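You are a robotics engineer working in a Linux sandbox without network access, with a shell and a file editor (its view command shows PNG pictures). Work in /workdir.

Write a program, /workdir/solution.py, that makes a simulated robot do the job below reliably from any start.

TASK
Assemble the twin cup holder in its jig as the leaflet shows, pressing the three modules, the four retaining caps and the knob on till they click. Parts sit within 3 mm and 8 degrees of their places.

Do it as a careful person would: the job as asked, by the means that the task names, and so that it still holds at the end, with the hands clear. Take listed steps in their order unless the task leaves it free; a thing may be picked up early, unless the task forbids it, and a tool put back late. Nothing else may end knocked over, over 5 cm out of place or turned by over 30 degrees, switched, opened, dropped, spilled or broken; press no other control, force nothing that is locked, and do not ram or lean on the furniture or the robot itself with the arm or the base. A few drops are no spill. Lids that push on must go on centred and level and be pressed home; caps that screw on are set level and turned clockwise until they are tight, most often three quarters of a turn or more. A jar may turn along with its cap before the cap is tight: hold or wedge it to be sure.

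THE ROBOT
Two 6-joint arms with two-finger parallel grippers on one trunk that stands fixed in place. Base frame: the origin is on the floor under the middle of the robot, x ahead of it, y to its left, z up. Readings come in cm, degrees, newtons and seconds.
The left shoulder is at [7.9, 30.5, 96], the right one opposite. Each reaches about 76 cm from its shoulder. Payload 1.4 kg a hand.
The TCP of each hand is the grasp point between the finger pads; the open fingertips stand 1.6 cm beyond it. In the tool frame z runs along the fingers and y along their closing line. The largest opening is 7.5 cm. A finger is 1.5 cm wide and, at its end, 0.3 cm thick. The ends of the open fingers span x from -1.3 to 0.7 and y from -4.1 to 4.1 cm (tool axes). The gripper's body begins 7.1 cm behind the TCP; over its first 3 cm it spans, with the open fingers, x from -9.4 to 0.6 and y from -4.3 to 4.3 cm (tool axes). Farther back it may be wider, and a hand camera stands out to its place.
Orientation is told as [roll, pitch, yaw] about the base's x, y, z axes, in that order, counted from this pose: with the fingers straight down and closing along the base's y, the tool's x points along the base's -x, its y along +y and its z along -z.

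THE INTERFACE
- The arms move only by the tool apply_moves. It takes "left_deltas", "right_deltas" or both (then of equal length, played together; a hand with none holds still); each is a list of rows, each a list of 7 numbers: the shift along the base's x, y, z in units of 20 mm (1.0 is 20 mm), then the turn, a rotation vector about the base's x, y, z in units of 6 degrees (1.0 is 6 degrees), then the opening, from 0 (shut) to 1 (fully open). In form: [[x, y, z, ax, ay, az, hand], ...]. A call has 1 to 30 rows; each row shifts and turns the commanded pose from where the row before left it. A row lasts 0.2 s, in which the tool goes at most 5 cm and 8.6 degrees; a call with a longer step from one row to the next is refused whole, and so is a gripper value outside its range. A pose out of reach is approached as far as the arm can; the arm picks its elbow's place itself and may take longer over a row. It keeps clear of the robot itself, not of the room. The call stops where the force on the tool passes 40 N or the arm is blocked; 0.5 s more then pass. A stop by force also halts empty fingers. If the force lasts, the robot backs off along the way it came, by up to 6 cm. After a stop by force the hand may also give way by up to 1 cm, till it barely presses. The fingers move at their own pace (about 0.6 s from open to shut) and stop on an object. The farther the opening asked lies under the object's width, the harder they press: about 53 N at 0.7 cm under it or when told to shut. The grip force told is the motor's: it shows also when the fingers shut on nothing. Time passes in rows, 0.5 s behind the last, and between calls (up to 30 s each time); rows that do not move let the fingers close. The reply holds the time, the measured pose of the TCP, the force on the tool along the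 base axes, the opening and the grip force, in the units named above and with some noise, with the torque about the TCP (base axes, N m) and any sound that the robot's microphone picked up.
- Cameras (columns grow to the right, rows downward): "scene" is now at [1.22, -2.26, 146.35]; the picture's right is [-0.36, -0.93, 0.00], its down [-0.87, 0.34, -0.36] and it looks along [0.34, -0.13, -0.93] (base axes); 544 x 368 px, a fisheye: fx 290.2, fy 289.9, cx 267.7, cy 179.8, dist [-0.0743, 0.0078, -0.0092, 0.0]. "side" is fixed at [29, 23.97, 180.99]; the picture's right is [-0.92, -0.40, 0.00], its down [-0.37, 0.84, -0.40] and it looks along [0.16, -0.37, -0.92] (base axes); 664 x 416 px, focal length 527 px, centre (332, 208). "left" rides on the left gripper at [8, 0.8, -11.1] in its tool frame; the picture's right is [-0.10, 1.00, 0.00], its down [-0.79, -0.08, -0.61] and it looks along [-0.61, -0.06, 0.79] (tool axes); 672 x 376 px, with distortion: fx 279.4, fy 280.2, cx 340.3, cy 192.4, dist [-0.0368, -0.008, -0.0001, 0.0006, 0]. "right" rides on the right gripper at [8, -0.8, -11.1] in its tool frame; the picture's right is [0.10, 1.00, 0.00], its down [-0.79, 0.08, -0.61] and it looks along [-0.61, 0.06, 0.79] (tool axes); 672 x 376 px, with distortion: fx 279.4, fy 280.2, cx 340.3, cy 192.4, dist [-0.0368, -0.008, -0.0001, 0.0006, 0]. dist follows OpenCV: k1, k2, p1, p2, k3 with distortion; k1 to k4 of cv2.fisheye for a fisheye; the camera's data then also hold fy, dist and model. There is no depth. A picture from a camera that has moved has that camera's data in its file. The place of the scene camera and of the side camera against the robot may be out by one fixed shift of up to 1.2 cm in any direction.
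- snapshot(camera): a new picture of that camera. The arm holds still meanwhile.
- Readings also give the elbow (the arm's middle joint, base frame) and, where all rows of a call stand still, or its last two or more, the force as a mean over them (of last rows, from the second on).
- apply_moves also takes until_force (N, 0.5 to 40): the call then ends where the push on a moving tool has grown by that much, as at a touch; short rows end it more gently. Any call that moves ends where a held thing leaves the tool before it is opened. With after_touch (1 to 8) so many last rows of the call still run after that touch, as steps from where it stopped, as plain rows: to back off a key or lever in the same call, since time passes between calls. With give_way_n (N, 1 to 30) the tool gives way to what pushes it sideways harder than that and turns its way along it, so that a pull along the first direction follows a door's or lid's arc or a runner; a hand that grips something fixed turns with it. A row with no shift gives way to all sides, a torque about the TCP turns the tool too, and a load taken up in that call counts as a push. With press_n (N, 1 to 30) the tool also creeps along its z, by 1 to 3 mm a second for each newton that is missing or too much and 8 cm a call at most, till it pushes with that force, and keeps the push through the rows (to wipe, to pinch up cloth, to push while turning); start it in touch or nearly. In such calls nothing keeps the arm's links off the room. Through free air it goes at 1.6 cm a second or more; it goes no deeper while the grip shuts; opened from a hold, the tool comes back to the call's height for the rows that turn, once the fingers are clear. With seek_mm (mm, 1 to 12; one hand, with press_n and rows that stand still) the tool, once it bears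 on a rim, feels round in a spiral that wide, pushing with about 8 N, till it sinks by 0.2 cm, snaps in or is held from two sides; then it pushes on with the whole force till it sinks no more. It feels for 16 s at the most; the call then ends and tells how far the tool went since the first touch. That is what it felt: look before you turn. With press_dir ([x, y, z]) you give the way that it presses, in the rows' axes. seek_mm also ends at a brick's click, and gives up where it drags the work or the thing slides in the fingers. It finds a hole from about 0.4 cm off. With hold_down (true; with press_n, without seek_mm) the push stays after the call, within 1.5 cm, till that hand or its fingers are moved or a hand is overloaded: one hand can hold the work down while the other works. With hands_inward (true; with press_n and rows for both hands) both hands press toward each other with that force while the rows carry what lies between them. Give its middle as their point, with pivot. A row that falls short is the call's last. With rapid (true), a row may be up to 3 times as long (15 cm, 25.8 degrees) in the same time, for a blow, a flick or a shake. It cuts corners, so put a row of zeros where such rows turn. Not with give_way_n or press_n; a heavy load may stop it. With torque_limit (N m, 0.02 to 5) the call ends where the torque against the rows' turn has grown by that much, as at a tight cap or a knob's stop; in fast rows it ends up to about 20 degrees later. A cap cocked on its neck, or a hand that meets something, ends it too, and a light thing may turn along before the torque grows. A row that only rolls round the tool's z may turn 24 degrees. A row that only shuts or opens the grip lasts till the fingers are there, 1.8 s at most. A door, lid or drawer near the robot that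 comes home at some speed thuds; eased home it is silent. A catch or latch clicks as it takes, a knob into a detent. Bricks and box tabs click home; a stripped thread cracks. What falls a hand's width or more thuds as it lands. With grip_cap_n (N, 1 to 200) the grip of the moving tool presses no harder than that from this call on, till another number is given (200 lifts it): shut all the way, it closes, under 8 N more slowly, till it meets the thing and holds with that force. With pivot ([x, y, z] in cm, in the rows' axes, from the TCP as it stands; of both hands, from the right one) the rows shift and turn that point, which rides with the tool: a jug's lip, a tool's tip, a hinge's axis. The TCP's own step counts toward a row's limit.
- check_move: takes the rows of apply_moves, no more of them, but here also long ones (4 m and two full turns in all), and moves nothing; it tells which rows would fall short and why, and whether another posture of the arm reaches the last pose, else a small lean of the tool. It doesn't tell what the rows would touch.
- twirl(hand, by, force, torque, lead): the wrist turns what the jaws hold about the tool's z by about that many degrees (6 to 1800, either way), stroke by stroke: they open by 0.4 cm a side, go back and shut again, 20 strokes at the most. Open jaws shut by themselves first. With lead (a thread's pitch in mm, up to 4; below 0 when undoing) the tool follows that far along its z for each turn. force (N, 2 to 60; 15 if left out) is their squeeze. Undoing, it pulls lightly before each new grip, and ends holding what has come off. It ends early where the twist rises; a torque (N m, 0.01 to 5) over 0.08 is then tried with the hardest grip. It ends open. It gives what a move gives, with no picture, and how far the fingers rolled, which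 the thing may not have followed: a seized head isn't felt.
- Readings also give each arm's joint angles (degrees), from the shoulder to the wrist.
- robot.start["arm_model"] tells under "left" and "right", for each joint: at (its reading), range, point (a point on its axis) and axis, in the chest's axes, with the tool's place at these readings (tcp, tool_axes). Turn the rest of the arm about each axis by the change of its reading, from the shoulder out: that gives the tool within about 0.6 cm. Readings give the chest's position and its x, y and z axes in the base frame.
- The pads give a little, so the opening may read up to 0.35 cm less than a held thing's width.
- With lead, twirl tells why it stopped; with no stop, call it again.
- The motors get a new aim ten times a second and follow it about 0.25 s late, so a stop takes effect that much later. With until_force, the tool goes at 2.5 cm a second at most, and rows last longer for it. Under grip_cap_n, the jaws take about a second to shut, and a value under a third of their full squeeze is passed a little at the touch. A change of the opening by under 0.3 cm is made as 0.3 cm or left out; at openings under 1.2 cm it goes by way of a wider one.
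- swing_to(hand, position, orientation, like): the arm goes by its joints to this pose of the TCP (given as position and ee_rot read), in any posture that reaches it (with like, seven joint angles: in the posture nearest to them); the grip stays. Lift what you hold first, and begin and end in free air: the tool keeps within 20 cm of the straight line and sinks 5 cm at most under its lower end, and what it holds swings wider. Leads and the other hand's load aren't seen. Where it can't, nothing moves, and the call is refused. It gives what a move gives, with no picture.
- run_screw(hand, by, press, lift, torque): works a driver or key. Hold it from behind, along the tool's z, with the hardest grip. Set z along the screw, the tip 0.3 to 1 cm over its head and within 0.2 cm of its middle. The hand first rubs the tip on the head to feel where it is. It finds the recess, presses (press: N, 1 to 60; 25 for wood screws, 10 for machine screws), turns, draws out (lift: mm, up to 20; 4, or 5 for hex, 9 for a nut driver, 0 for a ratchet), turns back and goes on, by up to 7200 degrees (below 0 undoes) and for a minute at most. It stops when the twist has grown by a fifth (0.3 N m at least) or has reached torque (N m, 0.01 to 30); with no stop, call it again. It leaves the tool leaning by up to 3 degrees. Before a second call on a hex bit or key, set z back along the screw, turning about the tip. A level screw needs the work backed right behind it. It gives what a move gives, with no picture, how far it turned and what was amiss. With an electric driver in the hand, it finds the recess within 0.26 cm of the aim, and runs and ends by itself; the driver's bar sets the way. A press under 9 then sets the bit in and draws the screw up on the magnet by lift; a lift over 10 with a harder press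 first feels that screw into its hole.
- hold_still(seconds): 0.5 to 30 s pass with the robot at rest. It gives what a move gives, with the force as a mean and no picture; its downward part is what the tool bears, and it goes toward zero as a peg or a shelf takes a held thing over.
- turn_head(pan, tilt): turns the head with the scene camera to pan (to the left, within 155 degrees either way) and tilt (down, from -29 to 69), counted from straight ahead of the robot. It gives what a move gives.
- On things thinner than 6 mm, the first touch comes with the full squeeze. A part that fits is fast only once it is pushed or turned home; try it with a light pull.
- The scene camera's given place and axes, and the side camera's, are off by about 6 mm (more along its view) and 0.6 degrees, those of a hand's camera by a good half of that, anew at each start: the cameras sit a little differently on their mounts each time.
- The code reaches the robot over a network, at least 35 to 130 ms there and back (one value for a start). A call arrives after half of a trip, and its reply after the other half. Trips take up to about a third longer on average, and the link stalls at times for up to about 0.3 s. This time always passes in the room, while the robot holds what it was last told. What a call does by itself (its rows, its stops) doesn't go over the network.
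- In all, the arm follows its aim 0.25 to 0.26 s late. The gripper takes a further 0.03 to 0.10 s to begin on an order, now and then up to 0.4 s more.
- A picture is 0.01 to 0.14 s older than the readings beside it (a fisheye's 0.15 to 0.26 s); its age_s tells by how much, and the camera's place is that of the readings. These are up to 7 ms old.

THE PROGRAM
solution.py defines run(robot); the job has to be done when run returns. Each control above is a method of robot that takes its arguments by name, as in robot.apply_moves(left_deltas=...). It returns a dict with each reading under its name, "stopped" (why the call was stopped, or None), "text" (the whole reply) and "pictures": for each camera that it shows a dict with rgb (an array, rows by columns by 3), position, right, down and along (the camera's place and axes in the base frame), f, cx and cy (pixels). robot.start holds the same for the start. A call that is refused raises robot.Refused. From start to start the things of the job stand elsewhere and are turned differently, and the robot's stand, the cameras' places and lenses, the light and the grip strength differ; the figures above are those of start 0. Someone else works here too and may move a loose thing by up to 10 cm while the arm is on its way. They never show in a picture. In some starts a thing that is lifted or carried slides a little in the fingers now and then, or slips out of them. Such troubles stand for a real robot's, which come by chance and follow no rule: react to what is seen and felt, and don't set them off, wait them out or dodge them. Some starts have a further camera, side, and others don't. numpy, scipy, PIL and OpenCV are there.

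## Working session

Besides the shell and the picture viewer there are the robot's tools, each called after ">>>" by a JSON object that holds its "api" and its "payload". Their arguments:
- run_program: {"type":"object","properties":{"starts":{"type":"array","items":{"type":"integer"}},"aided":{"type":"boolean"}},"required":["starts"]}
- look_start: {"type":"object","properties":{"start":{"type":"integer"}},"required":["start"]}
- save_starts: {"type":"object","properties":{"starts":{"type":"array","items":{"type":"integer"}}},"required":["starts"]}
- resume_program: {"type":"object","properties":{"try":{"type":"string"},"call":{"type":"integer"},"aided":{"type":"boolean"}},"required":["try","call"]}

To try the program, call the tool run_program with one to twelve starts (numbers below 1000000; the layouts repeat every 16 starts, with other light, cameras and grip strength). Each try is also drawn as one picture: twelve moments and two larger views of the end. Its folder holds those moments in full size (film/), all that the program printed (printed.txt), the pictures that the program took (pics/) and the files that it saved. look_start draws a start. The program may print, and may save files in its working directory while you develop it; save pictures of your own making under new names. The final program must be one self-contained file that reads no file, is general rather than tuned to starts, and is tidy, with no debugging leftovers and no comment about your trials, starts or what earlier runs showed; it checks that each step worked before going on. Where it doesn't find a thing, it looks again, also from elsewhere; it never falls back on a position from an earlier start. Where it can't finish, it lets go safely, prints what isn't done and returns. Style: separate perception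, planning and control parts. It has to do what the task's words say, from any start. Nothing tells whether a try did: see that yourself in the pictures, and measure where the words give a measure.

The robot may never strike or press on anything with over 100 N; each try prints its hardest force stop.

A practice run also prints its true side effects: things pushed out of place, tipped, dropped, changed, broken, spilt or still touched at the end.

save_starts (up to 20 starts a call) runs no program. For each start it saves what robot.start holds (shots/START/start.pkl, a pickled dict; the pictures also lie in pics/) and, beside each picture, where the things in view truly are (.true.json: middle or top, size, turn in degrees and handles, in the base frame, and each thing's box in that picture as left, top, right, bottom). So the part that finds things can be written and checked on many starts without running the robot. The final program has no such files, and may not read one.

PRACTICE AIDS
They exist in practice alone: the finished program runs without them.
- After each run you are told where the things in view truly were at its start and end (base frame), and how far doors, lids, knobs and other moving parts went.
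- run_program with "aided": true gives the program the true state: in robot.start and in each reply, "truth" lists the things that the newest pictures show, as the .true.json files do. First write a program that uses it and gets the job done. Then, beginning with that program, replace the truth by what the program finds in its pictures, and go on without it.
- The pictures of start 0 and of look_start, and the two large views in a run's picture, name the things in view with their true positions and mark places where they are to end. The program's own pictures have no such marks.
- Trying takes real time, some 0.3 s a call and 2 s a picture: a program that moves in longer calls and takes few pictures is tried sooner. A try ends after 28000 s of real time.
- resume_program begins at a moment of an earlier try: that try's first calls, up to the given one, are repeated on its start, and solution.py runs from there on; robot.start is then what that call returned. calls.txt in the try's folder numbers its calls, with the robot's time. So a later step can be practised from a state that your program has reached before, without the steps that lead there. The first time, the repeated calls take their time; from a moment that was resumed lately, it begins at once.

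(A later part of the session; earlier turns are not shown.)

```bash
cd /workdir/dev; cat src/30_parts.py src/55_world.py src/57_watch.py
```

```text
# ======================================================================================
# Models: the cup holder
# ======================================================================================
# The housing's frame lies in the middle of its top face: x to the right, y to the back, z up.
# A part's frame lies in the middle of its underside, as it stands when fitted.

HOUSING_TOP = TABLE_Z + 6.0
WELL_X, WELL_RADIUS, WELL_DEPTH, POCKET_DEPTH = 5.7, 3.7, 5.0, 2.05
POSTS = [(x, y) for y in (4.4, -4.4) for x in (-10.0, 10.0)]
POCKET_ANGLES = {-1: (90, 180, 270), 1: (0, 90, 270)}
# The jig is fixed to the bench. Boxes (x from, x to, y from, y to, height) stand for what else is there:
# the things of the next station, the leaflet on its stand, and the wall.
FURNITURE = [(-90, -36.8, 15, 70, 2), (-90, -42, 8.8, 70, 2), (-90, -42, 18, 70, 8), (-90, -55, -20, 70, 10),
             (-23.5, 24, 28.5, 70, 2), (-23.5, 24, 29.2, 70, 40), (36.5, 90, -70, 70, 80)]
BENCH_FRONT, BENCH_BACK = -19.0, 34.0
CORNER_TILT = 7.0
UPRIGHT_PROFILE = pose(rot(0, 90))      # lets a prism's outline stand in the x-z plane


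def well_outline(side):
    half = [(3.673, 0.447), (4.055, 0.447), (4.055, 0.933), (5.445, 0.933)]
    pocket = np.array([(x, -y) for x, y in half] + half[::-1])
    pieces = []
    for angle in (0, 90, 180, 270):
        flat = rot(2, angle)[:2, :2]
        pieces.append(pocket @ flat.T if angle in POCKET_ANGLES[side] else flat[:, :1].T * WELL_RADIUS)
        pieces.append(arc(WELL_RADIUS, angle + 12, angle + 78))
    return np.vstack(pieces) + (side * WELL_X, 0)


def housing_shape():
    outline = rounded(11.6, 5.9, 1.2)
    holes = [well_outline(-1), well_outline(1), rectangle(-0.735, 0.735, -1.035, 1.035),
             rectangle(-0.93, 0.93, 3.07, 4.93), rectangle(-1.24, 1.24, -5.04, -2.96)]
    wells = [circle(WELL_RADIUS, (x, 0)) for x in (-WELL_X, WELL_X)]
    floor = TABLE_Z - HOUSING_TOP
    prisms = [Prism(outline, -POCKET_DEPTH, 0, "grey", holes, spacing=0.25),
              Prism(outline, -WELL_DEPTH, -POCKET_DEPTH, "grey", wells),
              Prism(outline, floor, -WELL_DEPTH, "grey"),
              Prism(rectangle(-12.55, 12.55, -6.85, 6.85), floor, floor + 0.3, "grey")]
    for place in POSTS:
        prisms += [Prism(circle(0.68, place), 0, 0.8, "grey"), Prism(circle(0.3, place), 0.8, 2.5, "grey")]
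    for x, angle in itertools.product((-WELL_X, WELL_X), (45, 135, 225, 315)):
        prisms.append(Prism(rectangle(4.42, 4.67, -0.35, 0.35), 0, 0.4, "grey", frame=pose(rot(2, angle), (x, 0, 0))))
    return Stencil(*prisms)


def mat_shape():
    half_moon = arc(2.46, -78, 78)
    return Shape(Prism(circle(3.55), 0, 0.9, "blue", [half_moon, -half_moon], bevel=0.2))


def finger_shape():
    body = [(-0.65, 0), (0.65, 0), (0.65, 2.05), (0.15, 2.05), (0.15, 2.86), (-0.65, 2.86)]
    return Shape(Prism(body, -0.9, 0.9, "orange", frame=UPRIGHT_PROFILE),
                 Prism(circle(0.92, (0.75, 1.03), 30), -0.39, 0.39, "dark", frame=UPRIGHT_PROFILE))


def dimmer_shape():
    return Shape(Prism(rectangle(-0.9, 0.9, -0.9, 0.9), 0, 2.86, "green", bevel=0.1),
                 Prism(circle(0.29), 2.86, 4.55, "plain"))


def lamp_shape():
    return Shape(Prism(rectangle(-0.7, 0.7, -1.0, 1.0), 0, 2.86, "yellow", bevel=0.1),
                 Prism(rectangle(-0.71, 0.71, -0.27, 0.27), 2.1, 2.58, "plain"))


def charger_shape():
    return Shape(Prism(rectangle(-1.2, 1.2, -1.0, 1.0), 0, 3.99, "dark", bevel=0.1),
                 Prism(rectangle(-1.16, 1.16, -0.96, 0.96), 3.95, 4.0, "blue", [rectangle(-0.95, 0.95, -0.75, 0.75)]))


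def ring_shape():
    return Shape(Prism(circle(4.35), 0, 0.8, "plain", [circle(3.75)], bevel=0.1))


def bezel_shape():
    holes = [circle(3.85, (x, 0)) for x in (-WELL_X, WELL_X)] + [circle(0.42, place) for place in POSTS]
    holes += [circle(0.5, (0, 4)), rectangle(-1.32, 1.32, -5.12, -2.88)]
    return Shape(Prism(rounded(11.6, 5.9, 1.2), 0, 0.8, "dark", holes, bevel=0.24, spacing=0.25))


def cap_shape():
    return Shape(Prism(circle(0.79), 0, 1.2, "plain", bevel=0.1, spacing=0.15))


def knob_shape():
    return Shape(Prism(circle(1.01), 0, 1.5, "plain", bevel=0.1, spacing=0.15))


@dataclass
class Grip:
    """A way to pinch a part: the closing direction, the width, the point between the pads, and its drawback.

    Flat parts are pinched as low as the table allows, whatever the height of that point.
    """
    axis: np.ndarray
    width: float
    point: tuple
    cost: float = 0.0


@dataclass(eq=False)
class Kind:
    """A kind of part: its shape, its places in the housing, how it can lie and where it can be gripped."""
    name: str
    shape: Shape
    places: list
    folds: int          # its symmetry about z; 0 if it is round
    downs: list         # the directions in its frame that point down when it lies stably, upright first
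    grips: list
    entry: float        # how far above its place it first meets the housing
    spare: float = 0.0  # how far above its place it may be let go
    clicks: bool = False
    corners: tuple = ()     # the corners (signs of x and y) that may go first into its pocket

    def __post_init__(self):
        self.colour, self.height = self.shape.prisms[0].colour, self.shape.vertices[:, 2].max()
        self.flat = self.height < 1
        self.module, self.stud = self.clicks and self.folds > 0, self.clicks and not self.folds
        self.two_faced = self.module or self.name == "bezel"     # it looks much the same the other way round
        self.symmetries = pose(rot(2, np.arange(0, 360, 360 / (self.folds or 24))))
        self.rests = []
        for down in self.downs:
            axis = np.cross(down, -Z_AXIS)
            lying = turn(90 * axis if axis.any() else 180 * X_AXIS * (down[2] > 0))
            middle = lying @ self.shape.centre
            self.rests.append(pose(lying, (-middle[0], -middle[1], TABLE_Z - (self.shape.vertices @ lying[2]).min())))

    def lying(self, rest, yaw, place):
        """Its pose on the table in one of its rests, with its middle over a place."""
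        return pose(rot(2, yaw), (place[0], place[1], 0)) @ self.rests[rest]

    def _toward(self, signs):
        return np.r_[signs, 0] / (1 if self.folds else np.sqrt(2))

    def corner(self, signs):
        """A lower corner of its body or, if it is round, the point of its lower rim that lies that way."""
        body = self.shape.prisms[0]
        return self._toward(signs) * (body.vertices().max(0) - body.bevel / 2)

    def tilted(self, signs, share=1.0):
        """The turn about a lower corner that leaves that corner lowest, in its own frame."""
        corner, swing = self.corner(signs), np.cross(Z_AXIS, self._toward(signs)) * CORNER_TILT
        return shift(*corner) @ pose(turn(swing * share)) @ shift(*-corner)

    def yaws(self, rest, step):
        """The unlike turns that it can have in one of its rests."""
        if not self.downs[rest][2]:
            return np.arange(0, 360, step)
        return np.arange(0, 360 / self.folds, step) if self.folds else np.zeros(1)


def kinds_of_parts():
    """The kinds of parts by name, in the order of the leaflet."""
    x, y, z = np.eye(3)
    corners = tuple(itertools.product((-1, 1), repeat=2))
    pockets = [pose(rot(2, angle), (side * WELL_X, 0, -POCKET_DEPTH)) @ pose(rot(2, 180), (4.75, 0, 0))
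               for side, angles in POCKET_ANGLES.items() for angle in angles]

    def rim(angles, radius, width, cost, centre=(0, 0, 0)):
        return [Grip(rot(2, angle) @ x, width, rot(2, angle) @ x * radius + centre, cost) for angle in angles]

    def askew(grip, angles):
        """The grip with its closing line tilted about x, which lets the hand lean across a web."""
        return [Grip(rot(0, angle) @ grip.axis, grip.width, grip.point, grip.cost + abs(angle) / 6) for angle in angles]

    def tall(axis, width, heights):
        return [Grip(axis, width, (0, 0, height), cost) for height, cost in zip(heights, (0.6, 0.3, 0, 0.3))]

    def ends(length, x=0.0, cost=1.0):
        return [Grip(z, length, (x, 0, length / 2), cost)]

    webs = [Grip(x, 3.74, (0, 0, 0))]
    for u in (-1, 1):
        webs.append(Grip(x, 2.07, (10.565 * u, 0, 0), 3.5))
        for v in (-1, 1):
            webs += askew(Grip(y, 2.15, (WELL_X * u, 4.865 * v, 0), 3.0), (0, -6 * v, -12 * v))

    kinds = [
        Kind("mat", mat_shape(), [shift(s * WELL_X, 0, -WELL_DEPTH) for s in (-1, 1)], 2, [-z],
             [Grip(x, 1.04, (0, 0, 0)), *rim((-50, -25, 0, 25, 50), 3.0, 1.1, 0.5)], WELL_DEPTH, 1.5),
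        Kind("grip finger", finger_shape(), pockets, 1, [-z, -x, y, -y, z],
             [Grip(y, 1.8, (-0.2, 0, 2.6), 0.6), Grip(y, 1.8, (-0.1, 0, 2.2), 0.2), Grip(y, 1.8, (0, 0, 1.75)),
              Grip(y, 1.8, (0, 0, 1.0), 0.3), Grip(x, 0.8, (-0.25, 0, 2.6), 0.8), Grip(x, 0.8, (-0.25, 0, 2.8), 1.3),
              *ends(2.86, -0.2)],
             POCKET_DEPTH, 1.0, False, corners[:2]),
        Kind("dimmer", dimmer_shape(), [shift(0, 4, -POCKET_DEPTH)], 4, [-z, x],
             tall(x, 1.8, (2.6, 2.25, 1.75, 0.9)) + ends(4.55, cost=6.0), POCKET_DEPTH, 1.0, True, corners),
        Kind("lamp", lamp_shape(), [shift(0, 0, -POCKET_DEPTH)], 2, [-z, x, y, z],
             tall(x, 1.4, (2.6, 2.25, 1.75, 0.9)) + tall(y, 2.0, (2.6, 2.25, 1.75, 0.9)) + ends(2.86),
             POCKET_DEPTH, 1.0, True, corners),
        Kind("charger", charger_shape(), [shift(0, -4, -POCKET_DEPTH)], 2, [-z, y, x, z],
             tall(x, 2.4, (3.5, 2.9, 2.0, 0.9)) + tall(y, 2.0, (3.5, 2.9, 2.0, 0.9)) + ends(4.0),
             POCKET_DEPTH, 1.0, True, corners),
        # The four tabs round a ring's place lie on the axes of its frame, like the walls of a pocket.
        Kind("ring", ring_shape(), [pose(rot(2, 45), (s * WELL_X, 0, 0)) for s in (-1, 1)], 0, [-z],
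             rim([0], 4.05, 0.6, 0.0), 0.4, corners=corners),
        Kind("bezel", bezel_shape(), [shift(z=0.8)], 1, [-z], webs, 1.7),
        Kind("cap", cap_shape(), [shift(*place, 1.6) for place in POSTS], 0, [-z, z, x],
             [Grip(x, 1.6, (0, 0, 0.75)), Grip(x, 1.6, (0, 0, 0.95), 0.5)], 0.9, 0.0, True),
        Kind("knob", knob_shape(), [shift(0, 4, 1.7)], 0, [-z, z, x],
             [Grip(x, 2.1, (0, 0, 0.85)), Grip(x, 2.1, (0, 0, 1.2), 0.5)], 0.8, 0.0, True)]
    return {kind.name: kind for kind in kinds}


HOUSING = housing_shape()
KINDS = kinds_of_parts()
LARGEST_FIRST = sorted(KINDS.values(), key=lambda kind: -kind.shape.radius)


# ======================================================================================
# Perception: what is known of the job
# ======================================================================================

@dataclass(eq=False)
class Part:
    kind: Kind
    pose: np.ndarray
    certainty: float = 0.0  # how sure it is which way round it lies, from 0 to 1
    place: int = None       # the index of its place in the housing, once it is there
    setbacks: int = 0
    stuck: bool = False     # whether it sits in its place but has to come out again

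    @property
    def middle(self):
        return carry(self.pose, self.kind.shape.centre)

    @property
    def aloft(self):
        """Whether it lies on or in the housing rather than on the table."""
        return carry(self.pose, self.kind.shape.vertices)[:, 2].min() > TABLE_Z + 0.6


class World:
    """The housing's pose and the parts found so far."""

    def __init__(self, housing):
        self.housing, self.parts = housing, []
        self.failures = []      # (hand, tool pose) pairs from which something went wrong

    def bodies(self, without=None):
        return [(HOUSING, self.housing)] + [(p.kind.shape, p.pose) for p in self.parts if p is not without]

    def fitted(self, without=None):
        """The parts in the housing that may hide some of its top face."""
        return [(p.kind.shape, p.pose) for p in self.parts
                if p.place is not None and p is not without and p.kind.name != "mat"]

    def fixed(self):
        return [(HOUSING, self.housing), *self.fitted()]

    def cover(self, without=None):
        """The bezel, once it is fitted."""
        return next((p for p in self.parts if p.kind.name == "bezel" and p.place is not None and p is not without), None)

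    def top_level(self):
        return self.cover().pose[2, 3] + self.cover().kind.height if self.cover() else HOUSING_TOP

    def shelves(self):
        """The middle and the reach of each level face of the housing on which a dropped part may lie."""
        wells = [(carry(self.housing, (x, 0, height - WELL_DEPTH)), WELL_RADIUS)
                 for x in (-WELL_X, WELL_X) for height in (0, KINDS["mat"].height)]
        return wells + [(np.r_[self.housing[:2, 3], self.top_level() + height], 12.0) for height in (0, 0.8)]

    def bears(self, kind, where):
        """Whether a part at that pose would rest on the housing or on what is fitted, neither sunk nor afloat."""
        points = carry(where, kind.shape.skin)
        free = np.min([shape.distance(carry(inverse(there), points)) for shape, there in self.fixed()], 0)
        return free.min() < 0.7 and (free < -0.6).mean() < 0.05

    def loose(self, kind=None):
        return [p for p in self.parts if p.place is None and kind in (None, p.kind)]

    def room(self, points):
        """How far points lie within this job's stretch of the bench, as seen from above."""
        x, y, _ = carry(inverse(self.housing), points).T
        outside = [np.max([x0 - x, x - x1, y0 - y, y - y1], 0) for x0, x1, y0, y1, _ in FURNITURE]
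        return np.min([y - BENCH_FRONT, BENCH_BACK - y, *outside], 0)

    def missing(self, kind):
        return len(kind.places) - sum(part.kind is kind for part in self.parts)

    def free_places(self, kind):
        taken = {p.place for p in self.parts if p.kind is kind}
        return [k for k in range(len(kind.places)) if k not in taken]

    def place_under(self, part):
        """The index of the free place in which a loose part sits, home or not, else None."""
        for place in self.free_places(part.kind):
            goal = self.housing @ part.kind.places[place]
            step = part.pose[:3, 3] - goal[:3, 3]
            if norm(step[:2]) < 0.4 and step[2] < part.kind.entry - 0.2 and turn_between(part.kind, part.pose, goal) < 15:
                return place
        return None


# ======================================================================================
# Perception: looking with a hand's camera
# ======================================================================================

@dataclass
class Hold:
    """A part in a hand, and its pose in the tool frame."""
    arm: "Arm"
    part: Part
    pose: np.ndarray
    width: float

    def __post_init__(self):
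        self.first = self.pose

    def allows(self, where):
        """Whether the part can have slid to that pose in the fingers."""
        slide = gap(where @ inverse(self.first) @ shift(*PAD), shift(*PAD))
        return norm(slide[:3]) < 2.0 and (norm(slide[3:]) < 15 or not self.part.kind.flat)

    @property
    def now(self):
        return self.arm.tool @ self.pose

    @property
    def firm(self):
        return not self.arm.grip and self.arm.width > 0.5 * self.width


def most_like(kind, found, expected):
    """Of the poses that are alike for the part, the one nearest to the expected pose."""
    if not kind.folds:
        swing = np.cross(expected[:3, 2], found[:3, 2])
        return pose(turn(unit(swing) * np.arctan2(norm(swing), expected[:3, 2] @ found[:3, 2]) / DEG)
                    @ expected[:3, :3], found[:3, 3]) if expected[:3, 2] @ found[:3, 2] > -0.9 else found
    alike = found @ kind.symmetries
    return alike[np.einsum("sij,ij->s", alike[:, :3, :3], expected[:3, :3]).argmax()]


class Watcher:
    """Keeps the world, the holds and the calibrations in step with what the hands' cameras show."""

    def __init__(self, world):
        self.world = world

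    def anchor(self, arm, picture, hiders=(), without=None, doubt=0.3):
        """Places the arm and its picture against the housing, or against the bezel once that covers it."""
        world = self.world
        cover = world.cover(without)
        hiders = list(hiders) + [body for body in world.fitted(without) if body[0] is not KINDS["bezel"].shape]
        shape, truth = (cover.kind.shape, cover.pose) if cover else (HOUSING, world.housing)
        if len(edges_in_view(picture, shape, truth)) < 150 or unit(picture.pose[:3, 3] - truth[:3, 3])[2] < 0.15:
            return False
        if cover:
            starts = truth, Finder(picture).aligned(cover.kind, truth, 1.0)[1]
            fit = max((fit_edges(picture, shape, start, spread(0.6, 1.0), hiders) for start in starts),
                      key=lambda f: f.support)
        else:
            fit = fit_housing(picture, truth, doubt, hiders)
        log('  anchor', dump('anchor', picture, ('bezel' if cover else 'H', fit.pose)), fit.support, fit.count, gap(fit.pose, truth))  #dbg
        foreseen = norm(gap(fit.pose, truth)[:3]) < 0.5
        glimpse = foreseen and fit.count > 50 and fit.support > 0.75
        if not glimpse and (fit.count < 100 or fit.support < (0.45 if cover else 0.5 if foreseen else 0.65)):
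            return False
        arm.calibration.learn(arm.q, arm.trend, picture, fit, truth)
        arm.place(picture)
        return True

    def in_hand(self, hold, picture, loose=1.0):
        """Refines a hold, and tells whether the picture shows the part in it."""
        tool, kind = hold.arm.tool, hold.part.kind
        finder, pinch = Finder(picture, [(HOUSING, self.world.housing)]), carry(tool, PAD)
        ray, about_pinch = unit(pinch - picture.pose[:3, 3]), lever(pinch - hold.now[:3, 3])

        def prior(shifts, turns, depth):
            """One view tells little of the depth, so that is held close to what it was."""
            along_ray = np.r_[ray, 0, 0, 0] / depth
            return about_pinch.T @ (spread(shifts, turns, tool[:3, :3]) + np.outer(along_ray, along_ray)) @ about_pinch

        turns = np.array((2, 3, 2) if kind.flat else (0.15, 0.15, 0.15))
        best = finder.judge(kind, hold.now, prior(np.array([0.15, 0.03, 0.15]) * loose, turns * loose, 0.02), 0.35).fit
        if best.support < (0.6 if kind.name == "bezel" else 0.7) and (kind.flat or loose > 1):
            closing, up = tool[:3, 1], hold.now[:3, 2]
            if kind.flat:
                frame = pose(np.array([unit(np.cross(closing, up)), closing, up]).T, pinch)
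                doubt = np.array([0.5, 0.05, 0.12, 4, 4, 1.3]) * min(loose, 1)
                slipped = finder.scattered(kind.shape, hold.now, frame, doubt, prior((0.4, 0.05, 0.4), (4, 5, 4), 0.3))
            else:
                slack = prior((0.3, 0.03, 0.3), 1.5 * turns, 0.02)
                slipped = max((finder.judge(kind, shift(*slide * np.cross(ray, closing)) @ hold.now, slack, 0.35).fit
                               for slide in (-0.9, -0.45, 0.45, 0.9)), key=lambda f: f.support * min(f.count, best.count + 20))
            log('  slipped', best.support, slipped.support)  #dbg
            if slipped.merit(best.count) > max(best.support + (0.08 if kind.flat else 0.15), 0.5):
                best = slipped
        found = inverse(tool) @ most_like(kind, best.pose, hold.now)
        log('  held', dump('held', picture, (kind.name, best.pose)), best.support, best.count, gap(found, hold.pose))  #dbg
        shown = best.support > (0.45 if kind.flat else 0.35) and hold.allows(found)
        if shown:
            hold.pose = found
        return shown

    def over_housing(self, hold, loose=0.5, doubt=0.3):
        """Looks at the housing and the held part together, and tells of each whether it shows."""
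        picture = hold.arm.look()
        anchored = self.anchor(hold.arm, picture, [(hold.part.kind.shape, hold.now)], hold.part, doubt)
        return anchored, self.in_hand(hold, picture, loose)

    def resting(self, hold, level):
        """Settles how far from the camera a held part is, while it rests on a surface of that level."""
        if self.over_housing(hold)[0]:
            ray = unit(hold.now[:3, 3] - carry(hold.arm.tool, hold.arm.calibration.camera()[:3, 3]))
            along = (level - hold.now[2, 3]) / min(ray[2], -0.25)
            log('  resting', along, ray[2])  #dbg
            if abs(along) < 1.2:
                hold.pose = inverse(hold.arm.tool) @ shift(*ray * along) @ hold.now

    @staticmethod
    def _believe(part, sighting, picture):
        """Takes in a sighting of a loose part. A two-faced part is turned round only on the stronger evidence."""
        kind, where = part.kind, sighting.on_table(picture.pose[:3, 3])
        if kind.two_faced:
            axis = 1 if kind.flat else 2
            opposed = where[:3, axis] @ part.pose[:3, axis] < -0.5
            lead = part.certainty + sighting.margin * (-1 if opposed else 1)
            where = other_way(kind, where) if opposed and lead > 0 else where
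            part.certainty = min(abs(lead), 1.0)
        part.pose = settled(kind, most_like(kind, where, part.pose))

    @staticmethod
    def _ground(arm, picture, sighting):
        """Corrects the arm's height by a part that is seen to rest on the table."""
        before, doubt = picture.pose, np.r_[sighting.depth_doubt(picture.pose[:3, 3]), 0, 0, 0]
        unsure = np.diag([3, 3, 0.03, 20, 20, 20]) ** 2 + np.outer(doubt, doubt)
        arm.calibration.learn(arm.q, arm.trend, picture, sighting.fit, settled(sighting.kind, sighting.fit.pose), unsure)
        arm.place(picture)
        sighting.fit.pose = picture.pose @ inverse(before) @ sighting.fit.pose

    def locate(self, arm, part):
        """Finds a loose part anew near where it should lie, and its neighbours with it."""
        world, kind, picture = self.world, part.kind, arm.look()
        anchored = self.anchor(arm, picture, [(p.kind.shape, p.pose) for p in world.loose()])
        finder, others = Finder(picture, world.bodies(part)), [p for p in world.parts if p is not part]
        if part.aloft:
            sighting = finder.nearby(kind, part.pose)
            log('  locate aloft', kind.name, dump('locate', picture, (kind.name, sighting.fit.pose)), sighting.fit.support, gap(sighting.fit.pose, part.pose))  #dbg
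            part.pose = most_like(kind, sighting.fit.pose, part.pose)
            return sighting.sound
        found = [finder.on_table(kind, [part.pose, finder.aligned(kind, part.pose, 1.5)[1]]),
                 *finder.find(kind, part.middle, 3.0)]
        if max(s.score for s in found) < 0.7:
            found += finder.find(kind, part.middle, 4.0, tumbled=True)
        best = max((s for s in found if not any(overlap(kind, s.fit.pose, p) for p in others)),
                   key=lambda s: s.score, default=None)
        if best: log('  locate', kind.name, dump('locate', picture, (kind.name, best.fit.pose)), 'A' * anchored, best.score, best.margin, part.certainty, gap(most_like(kind, best.fit.pose, part.pose), part.pose))  #dbg
        if best is None or best.score < 0.5:
            return False
        if not anchored:
            self._ground(arm, picture, best)
        drift = shift(*best.middle - part.middle)
        self._believe(part, best, picture)
        for other in world.loose():
            if other is not part and not other.aloft and norm(other.middle - part.middle) < 9 + other.kind.shape.radius:
                finder.hiders = world.bodies(other)
                sighting = finder.on_table(other.kind, [other.pose, drift @ other.pose], reach=0.6)
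                if sighting.score > 0.65 and norm(sighting.middle - other.middle) < 2:
                    self._believe(other, sighting, picture)
        return True

    def in_place(self, arm, part, place):
        """The step from its place of a part that shows there, else None."""
        picture, kind = arm.look(), part.kind
        self.anchor(arm, picture, [(kind.shape, part.pose)], part)
        goal = most_like(kind, self.world.housing @ kind.places[place], part.pose)
        finder = Finder(picture, [(HOUSING, self.world.housing), *self.world.fitted(part)])
        prior = spread((0.15, 0.15, 0.5), (2, 2, 3)) if kind.flat else spread((0.04, 0.04, 0.5), 1.0)
        best = max((finder.judge(kind, lifted(goal, height), prior, 0.2)
                    for height in np.arange(0, min(kind.entry, 1.7) + 0.1, 0.4)), key=lambda s: s.fit.support)
        step = gap(most_like(kind, best.fit.pose, goal), goal)
        log('  placed', dump('placed', picture, (kind.name, best.fit.pose)), best.score, best.fit.support, best.fit.count, step)  #dbg
        return step if best.sound and norm(step[:2]) < 0.4 and step[2] > -0.6 else None
```

```bash
cd /workdir/dev; cat src/70_arm.py src/72_hands.py
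```

```text
# ======================================================================================
# Control: one arm
# ======================================================================================

class Setback(Exception):
    """A step did not work out as planned."""


class Halted(Setback):
    """A move was stopped before its end."""


class Impasse(Exception):
    """The job can't be carried on."""


class Arm:
    """Moves one arm by its joints, aiming past each target by what the joint's friction holds back."""

    def __init__(self, robot, hand):
        self.robot, self.hand = robot, hand
        self.grip, self.trend = MAX_OPENING, np.zeros(6)
        self.friction = np.array([0.37, 1.6, 1.0, 0.85, 0.7, 0.75])
        self.droop, self.lessons = np.array([0.0, -0.3, 0.0, -0.12, 0.0, 0.05]), np.zeros(6)
        self.reply = self.q = self.width = self.aim = None
        self.clicks, self.random = 0, np.random.default_rng(0)
        self._read(robot.start)
        mount = fit_camera_mount(Picture(robot.start["pictures"][hand]), camera_mount(hand), self.width)
        self.calibration = Calibration(hand, mount)

    @property
    def tool(self):
        return self.calibration.tool(self.q, self.trend)

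    def _read(self, reply):
        """Takes the joint angles from a reply, refined by the finer figures of the tool's pose."""
        side, angles = SIDE[self.hand], reply[self.hand + "_joint angles"]
        q = np.array([-side * angles[0], angles[1], angles[3], angles[4], side * (angles[5] - 90), side * angles[6]])
        rotation = Rotation.from_euler("xyz", reply[self.hand + "_ee_rot"], degrees=True).as_matrix() @ FINGERS_DOWN
        points, axes, _, tool = joint_axes(self.hand, q)
        scale = np.repeat([3.0, 1.0], 3)
        slopes = np.c_[np.cross(axes, tool[:3, 3] - points) * DEG, axes] * scale
        error = gap(pose(rotation, reply[self.hand + "_position"]), tool) * scale
        q = q + np.linalg.solve(slopes @ slopes.T + np.eye(6), slopes @ error)
        if self.q is not None:
            self.trend = np.clip(self.trend + np.where(np.abs(q - self.q) > 0.1, (q - self.q) / 0.2, 0), -1, 1)
        self.reply, self.q, self.width = reply, q, reply[self.hand + "_width"]
        self._listen(reply)

    def _listen(self, reply):
        self.clicks += any(sound in str(reply.get("heard", "")) for sound in ("snap", "click"))

    def take_over(self):
        """Sets the robot's commanded pose to where the arm is, so that it is known from here on."""
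        self.aim = within_limits(self.q + self.droop, 2)
        tool = forward(self.hand, self.aim)
        angles = Rotation.from_matrix(tool[:3, :3] @ FINGERS_DOWN).as_euler("xyz", degrees=True)
        try:
            self._read(self.robot.swing_to(hand=self.hand, position=tool[:3, 3].tolist(), orientation=angles.tolist(),
                                           like=list(self.reply[self.hand + "_joint angles"])))
        except self.robot.Refused as refusal:
            log('  REFUSED', refusal)  #dbg
            self.aim = self.q

    def send(self, aims):
        """Commands the joint aims, one a row."""
        rows = []
        for aim in within_limits(aims, 2):
            step = gap(forward(self.hand, aim), forward(self.hand, self.aim))
            count = int(max(norm(step[:3]) / 4.9, norm(step[3:]) / 8.5)) + 1
            rows += [[*(step / count / np.repeat([2, 6], 3)).tolist(), self.grip / MAX_OPENING]] * count
            self.aim = aim
        for first in range(0, len(rows), 30):
            try:
                self._read(self.robot.apply_moves(**{self.hand + "_deltas": rows[first:first + 30]}))
                reason = self.reply["stopped"] or "out of reach" * ("out of reach" in self.reply["text"])
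            except self.robot.Refused as refusal:
                reason = str(refusal)
            for key in self.reply: (key in ('stopped', 'text', 't', 'truth', 'pictures') or key.startswith(('left_', 'right_', 'chest', 'head ', 'hardest', 'stops so', 'left joints', 'right joints', 'stopped'))) or log('  TEXT', key, self.reply[key])  #dbg
            if reason:
                log('  HALT', reason, self.aim - self.q)  #dbg
                self.take_over()
                raise Halted(reason)

    def aims_for(self, targets):
        """The aims that draw the joints through the targets; a joint at rest is left in balance."""
        here, aims = self.q, []
        drag = np.zeros(6)
        for target in targets:
            moving = np.abs(target - here) > 0.02
            drag = np.where(moving, np.sign(target - here), drag)
            here = np.where(moving, target, here)
            aims.append(here + self.droop + drag * self.friction)
        return aims

    def follow(self, targets, rest=1, free=False):
        """Runs through the joint targets, one a row, and rests for some rows. In free air it learns the friction."""
        start, aims = self.q, self.aims_for(targets)
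        self.send(aims + aims[-1:] * rest)
        if free and rest:
            lead = self.aim - targets[-1] - self.droop
            path = np.array([start, *targets])
            run = np.sign(lead) * (targets[-1] - path)
            clear = (run.max(0) > 1.0) & (run.min(0) > -0.02) & (np.abs(lead) > 0.1)
            rate = clear * np.maximum(1 / (4 + self.lessons), 0.06)
            short = np.clip(targets[-1] - self.q, -0.6, 0.6)
            self.friction, self.droop = self.friction + rate * short * np.sign(lead), self.droop + rate * short
            self.lessons += clear

    def glide(self, waypoints, rest=1, pace=1.0, free=False):
        """Moves smoothly through the joint waypoints."""
        path = np.array([self.q, *within_limits(waypoints)])
        tools = forward(self.hand, path)
        steps = gap(tools[1:], tools[:-1])
        rows = np.max([norm(steps[:, :3], axis=1) / 4, norm(steps[:, 3:], axis=1) / 7,
                       np.abs(np.diff(path, axis=0)).max(1) / 7], axis=0) / pace
        marks = np.r_[0, np.cumsum(rows + 1e-6)]
        count = int(marks[-1] + min(2.0, 2 * marks[-1])) + 1
        speed = np.minimum(np.minimum(np.arange(1, count + 1), np.arange(count, 0, -1)), 3)
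        places = np.cumsum(speed) / speed.sum() * marks[-1]
        self.follow(np.stack([np.interp(places, marks, joint) for joint in path.T], 1), rest, free)

    def readings_for(self, tools):
        """The joint readings along a way of tool poses, with the play that the way takes up."""
        rough = self.calibration.readings(tools, self.trend)
        trend = np.clip(self.trend + (rough - self.calibration.readings(self.tool, self.trend)) / 0.2, -1, 1)
        return self.calibration.readings(tools, trend)

    def slide(self, tool, pace=0.3, free=False):
        """Moves the tool straight to a pose."""
        self.glide(self.readings_for(straight(self.tool, tool)), 1, pace, free)

    def rise(self, height):
        """Lifts the tool, and makes up for what the soft joints fall short of that."""
        goal = lifted(self.tool, height)
        self.slide(goal, 0.4)
        for _ in range(2):
            if goal[2, 3] - self.tool[2, 3] > 0.8:
                self.slide(lifted(goal, (goal[2, 3] - self.tool[2, 3]) / 2), 0.4)

    def wrist_step(self, point, offset, yaw=0.0):
        """The step of shoulder and wrist that shifts a point on the tool and turns it about the vertical."""
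        points, axes, _, tool = joint_axes(self.hand, self.q + self.calibration.values[9:15])
        slopes = np.c_[np.cross(axes, carry(tool, point) - points) * DEG, axes[:, 2]]
        step = np.zeros(6)
        step[[1, 3, 4, 5]] = np.linalg.solve(slopes[[1, 3, 4, 5]].T, np.r_[offset, yaw])
        return step

    def trim(self, held, goal, tolerance=0.1, tries=8):
        """Brings a frame that rides on the tool to a pose, with the joints that move most finely."""
        extra = np.zeros(6)
        for _ in range(tries):
            error = gap(goal, self.tool @ held)
            if norm(error[:3]) > 1.0 or norm(error[3:5]) > 1.8:
                self.slide(goal @ inverse(held), 0.15)
                continue
            if np.abs(error[:3] * (1, 1, 0.4)).max() < tolerance and abs(error[5]) < 0.7:
                return True
            step = self.wrist_step(held[:3, 3], error[:3], error[5])
            step *= np.abs(step) > np.array([0, 1.6, 0, 1.2, 1.6, 0]) * tolerance + (0, 0, 0, 0, 0, 0.4)
            start = self.q
            self.send([self.aims_for([start + step])[0] + extra * (extra * step > 0)] * 2)
            log('    trim', step[[1, 3, 4, 5]], self.q - start)  #dbg
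            stuck = (step != 0) & (np.abs(self.q - start) < 0.05)
            extra = np.where(stuck, extra * (extra * step > 0) + 0.15 * np.sign(step), 0)
        return False

    def arc(self, tool, point, height):
        """The pose that a tool pose becomes when the shoulder alone raises a point on it by a height."""
        points, axes, _, _ = joint_axes(self.hand, self.calibration.readings(tool) + self.calibration.values[9:15])
        centre = points[1] + self.calibration.values[:3]
        angle = height / np.cross(axes[1], carry(tool, point) - centre)[2] / DEG
        return shift(*centre) @ pose(turn(axes[1] * angle)) @ shift(*-centre) @ tool

    def lower(self, point, depth, force=0.0):
        """Lowers a point on the tool with the shoulder alone, while friction holds the other joints."""
        step = self.wrist_step(point, -depth * Z_AXIS) * np.eye(6)[1]
        shares = np.linspace(0, 1, int(abs(depth) / 0.3) + 3)[1:]
        self.push([self.q + step * share for share in shares], np.outer(shares ** 3, -force * Z_AXIS), point)

    def push(self, targets, forces, point, rest=1):
        """Runs through the joint targets while a point on the tool puts the forces (N) on what it touches."""
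        aims = [aim + torques_for(self.hand, q, force, carry(forward(self.hand, q), point)) / STIFFNESS
                for aim, q, force in zip(self.aims_for(targets), targets, forces)]
        self.send(aims + aims[-1:] * rest)

    def stir(self, point, radius, force, yaw=0.0):
        """Rubs a point on the tool round in a widening circle with the wrist, while it presses down."""
        angles = np.arange(1, 17) * 45.0 + self.random.uniform(0, 360)
        sizes = np.interp(np.arange(16), (0, 10, 14, 15), (0.4, 1, 1, 0))
        steps = [self.wrist_step(point, rot(2, angle) @ X_AXIS * radius * size, yaw * size * np.sin(0.6 * angle * DEG))
                 for angle, size in zip(angles, sizes)]
        targets = self.q + np.array(steps) * (0, 0, 0, 1, 1, 1) + np.outer(np.arange(1, 17), np.eye(6)[1]) * 0.025
        self.push(targets, [-force * Z_AXIS] * len(targets), point)

    def press(self, point, forces):
        """Presses down with a point on the tool, harder and harder, till something clicks; tells whether it did."""
        before, last = self.clicks, 3.0
        try:
            for force in forces:
                target = self.q + self.wrist_step(point, -0.1 * Z_AXIS) * np.eye(6)[1]
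                self.push([target] * 3, np.outer(np.linspace(last, force, 4)[1:], -Z_AXIS), point)
                last = force
                log(' press', force, carry(self.tool, point)[2] - HOUSING_TOP + 0.022 * force, self.reply[self.hand + '_wrist_force'], self.clicks - before, self.aim - self.q)  #dbg
                if self.clicks > before:
                    break
            self.push([self.q] * 3, np.outer((0.6, 0.3, 0.0), -last * Z_AXIS), point, 0)
            self.relax()
        except Halted:
            pass
        return self.clicks > before

        self.grip = float(np.clip(opening, 0, MAX_OPENING))
        self.send([self.aim])

    def relax(self):
        """Takes all push out of the arm, without moving it."""
        self.send([self.q + self.droop])

    def look(self):
        """A picture from the hand's camera, placed by the calibration."""
        reply = self.robot.snapshot(camera=self.hand)
        self._listen(reply)
        picture = Picture(reply["pictures"][self.hand])
        self.place(picture)
        picture.cover_hand(self.tool, self.width)
        return picture

    def place(self, picture):
        picture.pose = self.tool @ self.calibration.camera()


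# ======================================================================================
# Control: both arms, and looking about
# ======================================================================================

class Hands:
    """Moves the two arms over the bench, one at a time."""

    def __init__(self, arms, world):
        self.arms, self.world = arms, world

    @property
    def clicks(self):
        return sum(arm.clicks for arm in self.arms.values())

    def space(self, without=None):
        return Space(self.world, {hand: arm.calibration for hand, arm in self.arms.items()}, without)

    def _go(self, arm, tool, hold=None):
        load = carry(hold.pose, hold.part.kind.shape.skin[::5]) if hold else np.zeros((0, 3))
        arm.calibration.local = np.eye(4)
        arm.glide(transit(self.space(hold and hold.part), arm.hand, arm.tool, tool, max(arm.width, arm.grip), load),
                  free=True)

    def park(self, but=None):
        for arm in self.arms.values():
            if arm is not but and norm(arm.tool[:3, 3] - PARK[arm.hand][:3, 3]) > 5:
                self._go(arm, PARK[arm.hand])

    def travel(self, arm, tool, hold=None, opening=None):
        """Brings one hand to a pose, with the other out of its way."""
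        self.park(but=arm)
        arm.grip = arm.grip if opening is None else opening
        self._go(arm, tool, hold)

    def face(self, point, distance, bearing=0.0, lean=0.0, hands=HANDS):
        """Brings a hand's camera to look at a point; gives that arm, or None if none can."""
        space, options = self.space(), []
        for hand in hands:
            cost, tool = viewpoint(space, hand, point, distance, bearing, lean)
            options.append((cost + norm(self.arms[hand].tool[:3, 3] - point) / 15, hand, tool))
        cost, hand, tool = min(options, key=lambda option: option[0])
        if cost >= NEVER:
            return None
        try:
            self.travel(self.arms[hand], tool, opening=MAX_OPENING)
        except Halted:
            self.world.failures.append((hand, tool))
            return None
        return self.arms[hand]


def find_housing(robot, arms):
    """The housing's pose. Each arm whose camera shows it gets its first calibration from that."""
    pictures = {camera: Picture(data) for camera, data in robot.start["pictures"].items()}
    for hand, arm in arms.items():
        arm.place(pictures[hand])
        pictures[hand].cover_hand(arm.tool, arm.width)
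    for pan in (0, -30, 30, -15, None):
        fits = {camera: fit for camera, picture in pictures.items() if (fit := discover_housing(picture))}
        if fits:
            break
        if pan is None:
            raise Impasse("the housing is nowhere to be seen")
        robot.turn_head(pan=pan, tilt=60)
        for arm in arms.values():
            arm.glide([arm.calibration.readings(pose(attitude(pan - 20 * SIDE[arm.hand], 20), PARK[arm.hand][:3, 3]))])
        pictures = {hand: arm.look() for hand, arm in arms.items()}
        pictures["scene"] = Picture(robot.snapshot(camera="scene")["pictures"]["scene"])
    housing = agreed_housing(fits)
    for hand, arm in arms.items():
        if hand in fits and norm(fits[hand].pose[:3, 3] - housing[:3, 3]) < 8:
            arm.calibration.learn(arm.q, arm.trend, pictures[hand], fits[hand], housing)
    return housing


class Scout:
    """Looks about with the hands' cameras, to calibrate the arms and to find the parts."""

    HOUSING_VIEWS = ((30, 0, 10), (22, 60, 5), (22, 0, 35), (22, -60, 5), (26, 30, 20), (26, -30, 20), (34, 0, 25))
    SPOTS = [(x, y) for k, y in enumerate((-10, 6, 21)) for x in (-36, -21, -6, 9, 24)[::(-1) ** k]]

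    def __init__(self, hands, watcher):
        self.hands, self.watcher, self.world = hands, watcher, hands.world

    def calibrate(self, hand):
        good = 0
        for view in self.HOUSING_VIEWS:
            arm = self.hands.face(self.world.housing[:3, 3], *view, hands=[hand])
            good += bool(arm) and self.watcher.anchor(arm, arm.look(), doubt=1.0 if arm.calibration.views else 2.5)
            if good == 4:
                return
        if good < 2:
            raise Impasse(f"the {hand} hand's camera can't make out the housing")

    def _photograph(self, survey, spot, distance, bearing=0.0, lean=0.0, hands=HANDS):
        arm = self.hands.face(spot, distance, bearing, lean, hands)
        if arm:
            picture = arm.look()
            self.watcher.anchor(arm, picture)
            survey.add(picture, spot)

    def sweep(self, offset=(0, 0), bearing=0.0, first=False):
        """Pictures of the whole bench, each spot taken by the nearer hand."""
        survey = Survey(self.world)
        spots = [carry(self.world.housing, (x + offset[0], y + offset[1], TABLE_Z - HOUSING_TOP)) for x, y in self.SPOTS]
        for hand in HANDS:
            if first:
                self.calibrate(hand)
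            for spot in spots:
                if hand == min(HANDS, key=lambda h: norm(spot - BASE[h])):
                    self._photograph(survey, spot, 33, bearing, hands=[hand])
        return survey

    def take_stock(self):
        """Calibrates the arms and finds the parts."""
        survey = self.sweep(first=True)
        if not all([survey.complete(kind) for kind in LARGEST_FIRST]):
            survey.views += self.sweep((5, -4), 30).views
            for kind in LARGEST_FIRST:
                survey.complete(kind)

    def _search_housing(self, kind, place, floor):
        """Looks for a missing part on and in the housing, above all near a place."""
        survey, middle = HousingSurvey(self.world), self.world.housing[:3, 3]
        spot = middle + np.clip((place - middle) * (1, 1, 0), -5, 5)
        for bearing, lean in ((0, 0), (60, -10), (-60, -10)):
            self._photograph(survey, spot, 24, bearing, lean)
        return survey.complete(kind, True, floor)

    def search(self, kind, place=None):
        """Looks for a missing part: about the place where it was last, on the housing, then over the whole bench."""
        survey, housing = Survey(self.world), self.world.housing
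        for bearing in () if place is None else (0, 60, -60):
            self._photograph(survey, np.r_[place[:2], TABLE_Z], 30, bearing)
            for other in LARGEST_FIRST:
                survey.complete(other, True, 0.6)
            if not self.world.missing(kind):
                return
        over = place is not None and (np.abs(carry(inverse(housing), place)[:2]) < (14, 8)).all()
        if over and self._search_housing(kind, place, 0.7):
            return
        for offset, bearing, floor, aloft in (((0, 0), -30, 0.55, 0.7), ((5, -4), 30, 0.4, 0.38)):
            survey.views += self.sweep(offset, bearing).views
            if survey.complete(kind, True, floor) or self._search_housing(kind, housing[:3, 3], aloft):
                return

    def inspect(self, part):
        """Looks at a two-faced part from several sides, till it is clear which way round it lies."""
        for bearing in (0, 70, -70):
            if part.certainty < 0.2 and (arm := self.hands.face(part.middle, 20, bearing, 20)):
                self.watcher.locate(arm, part)
```

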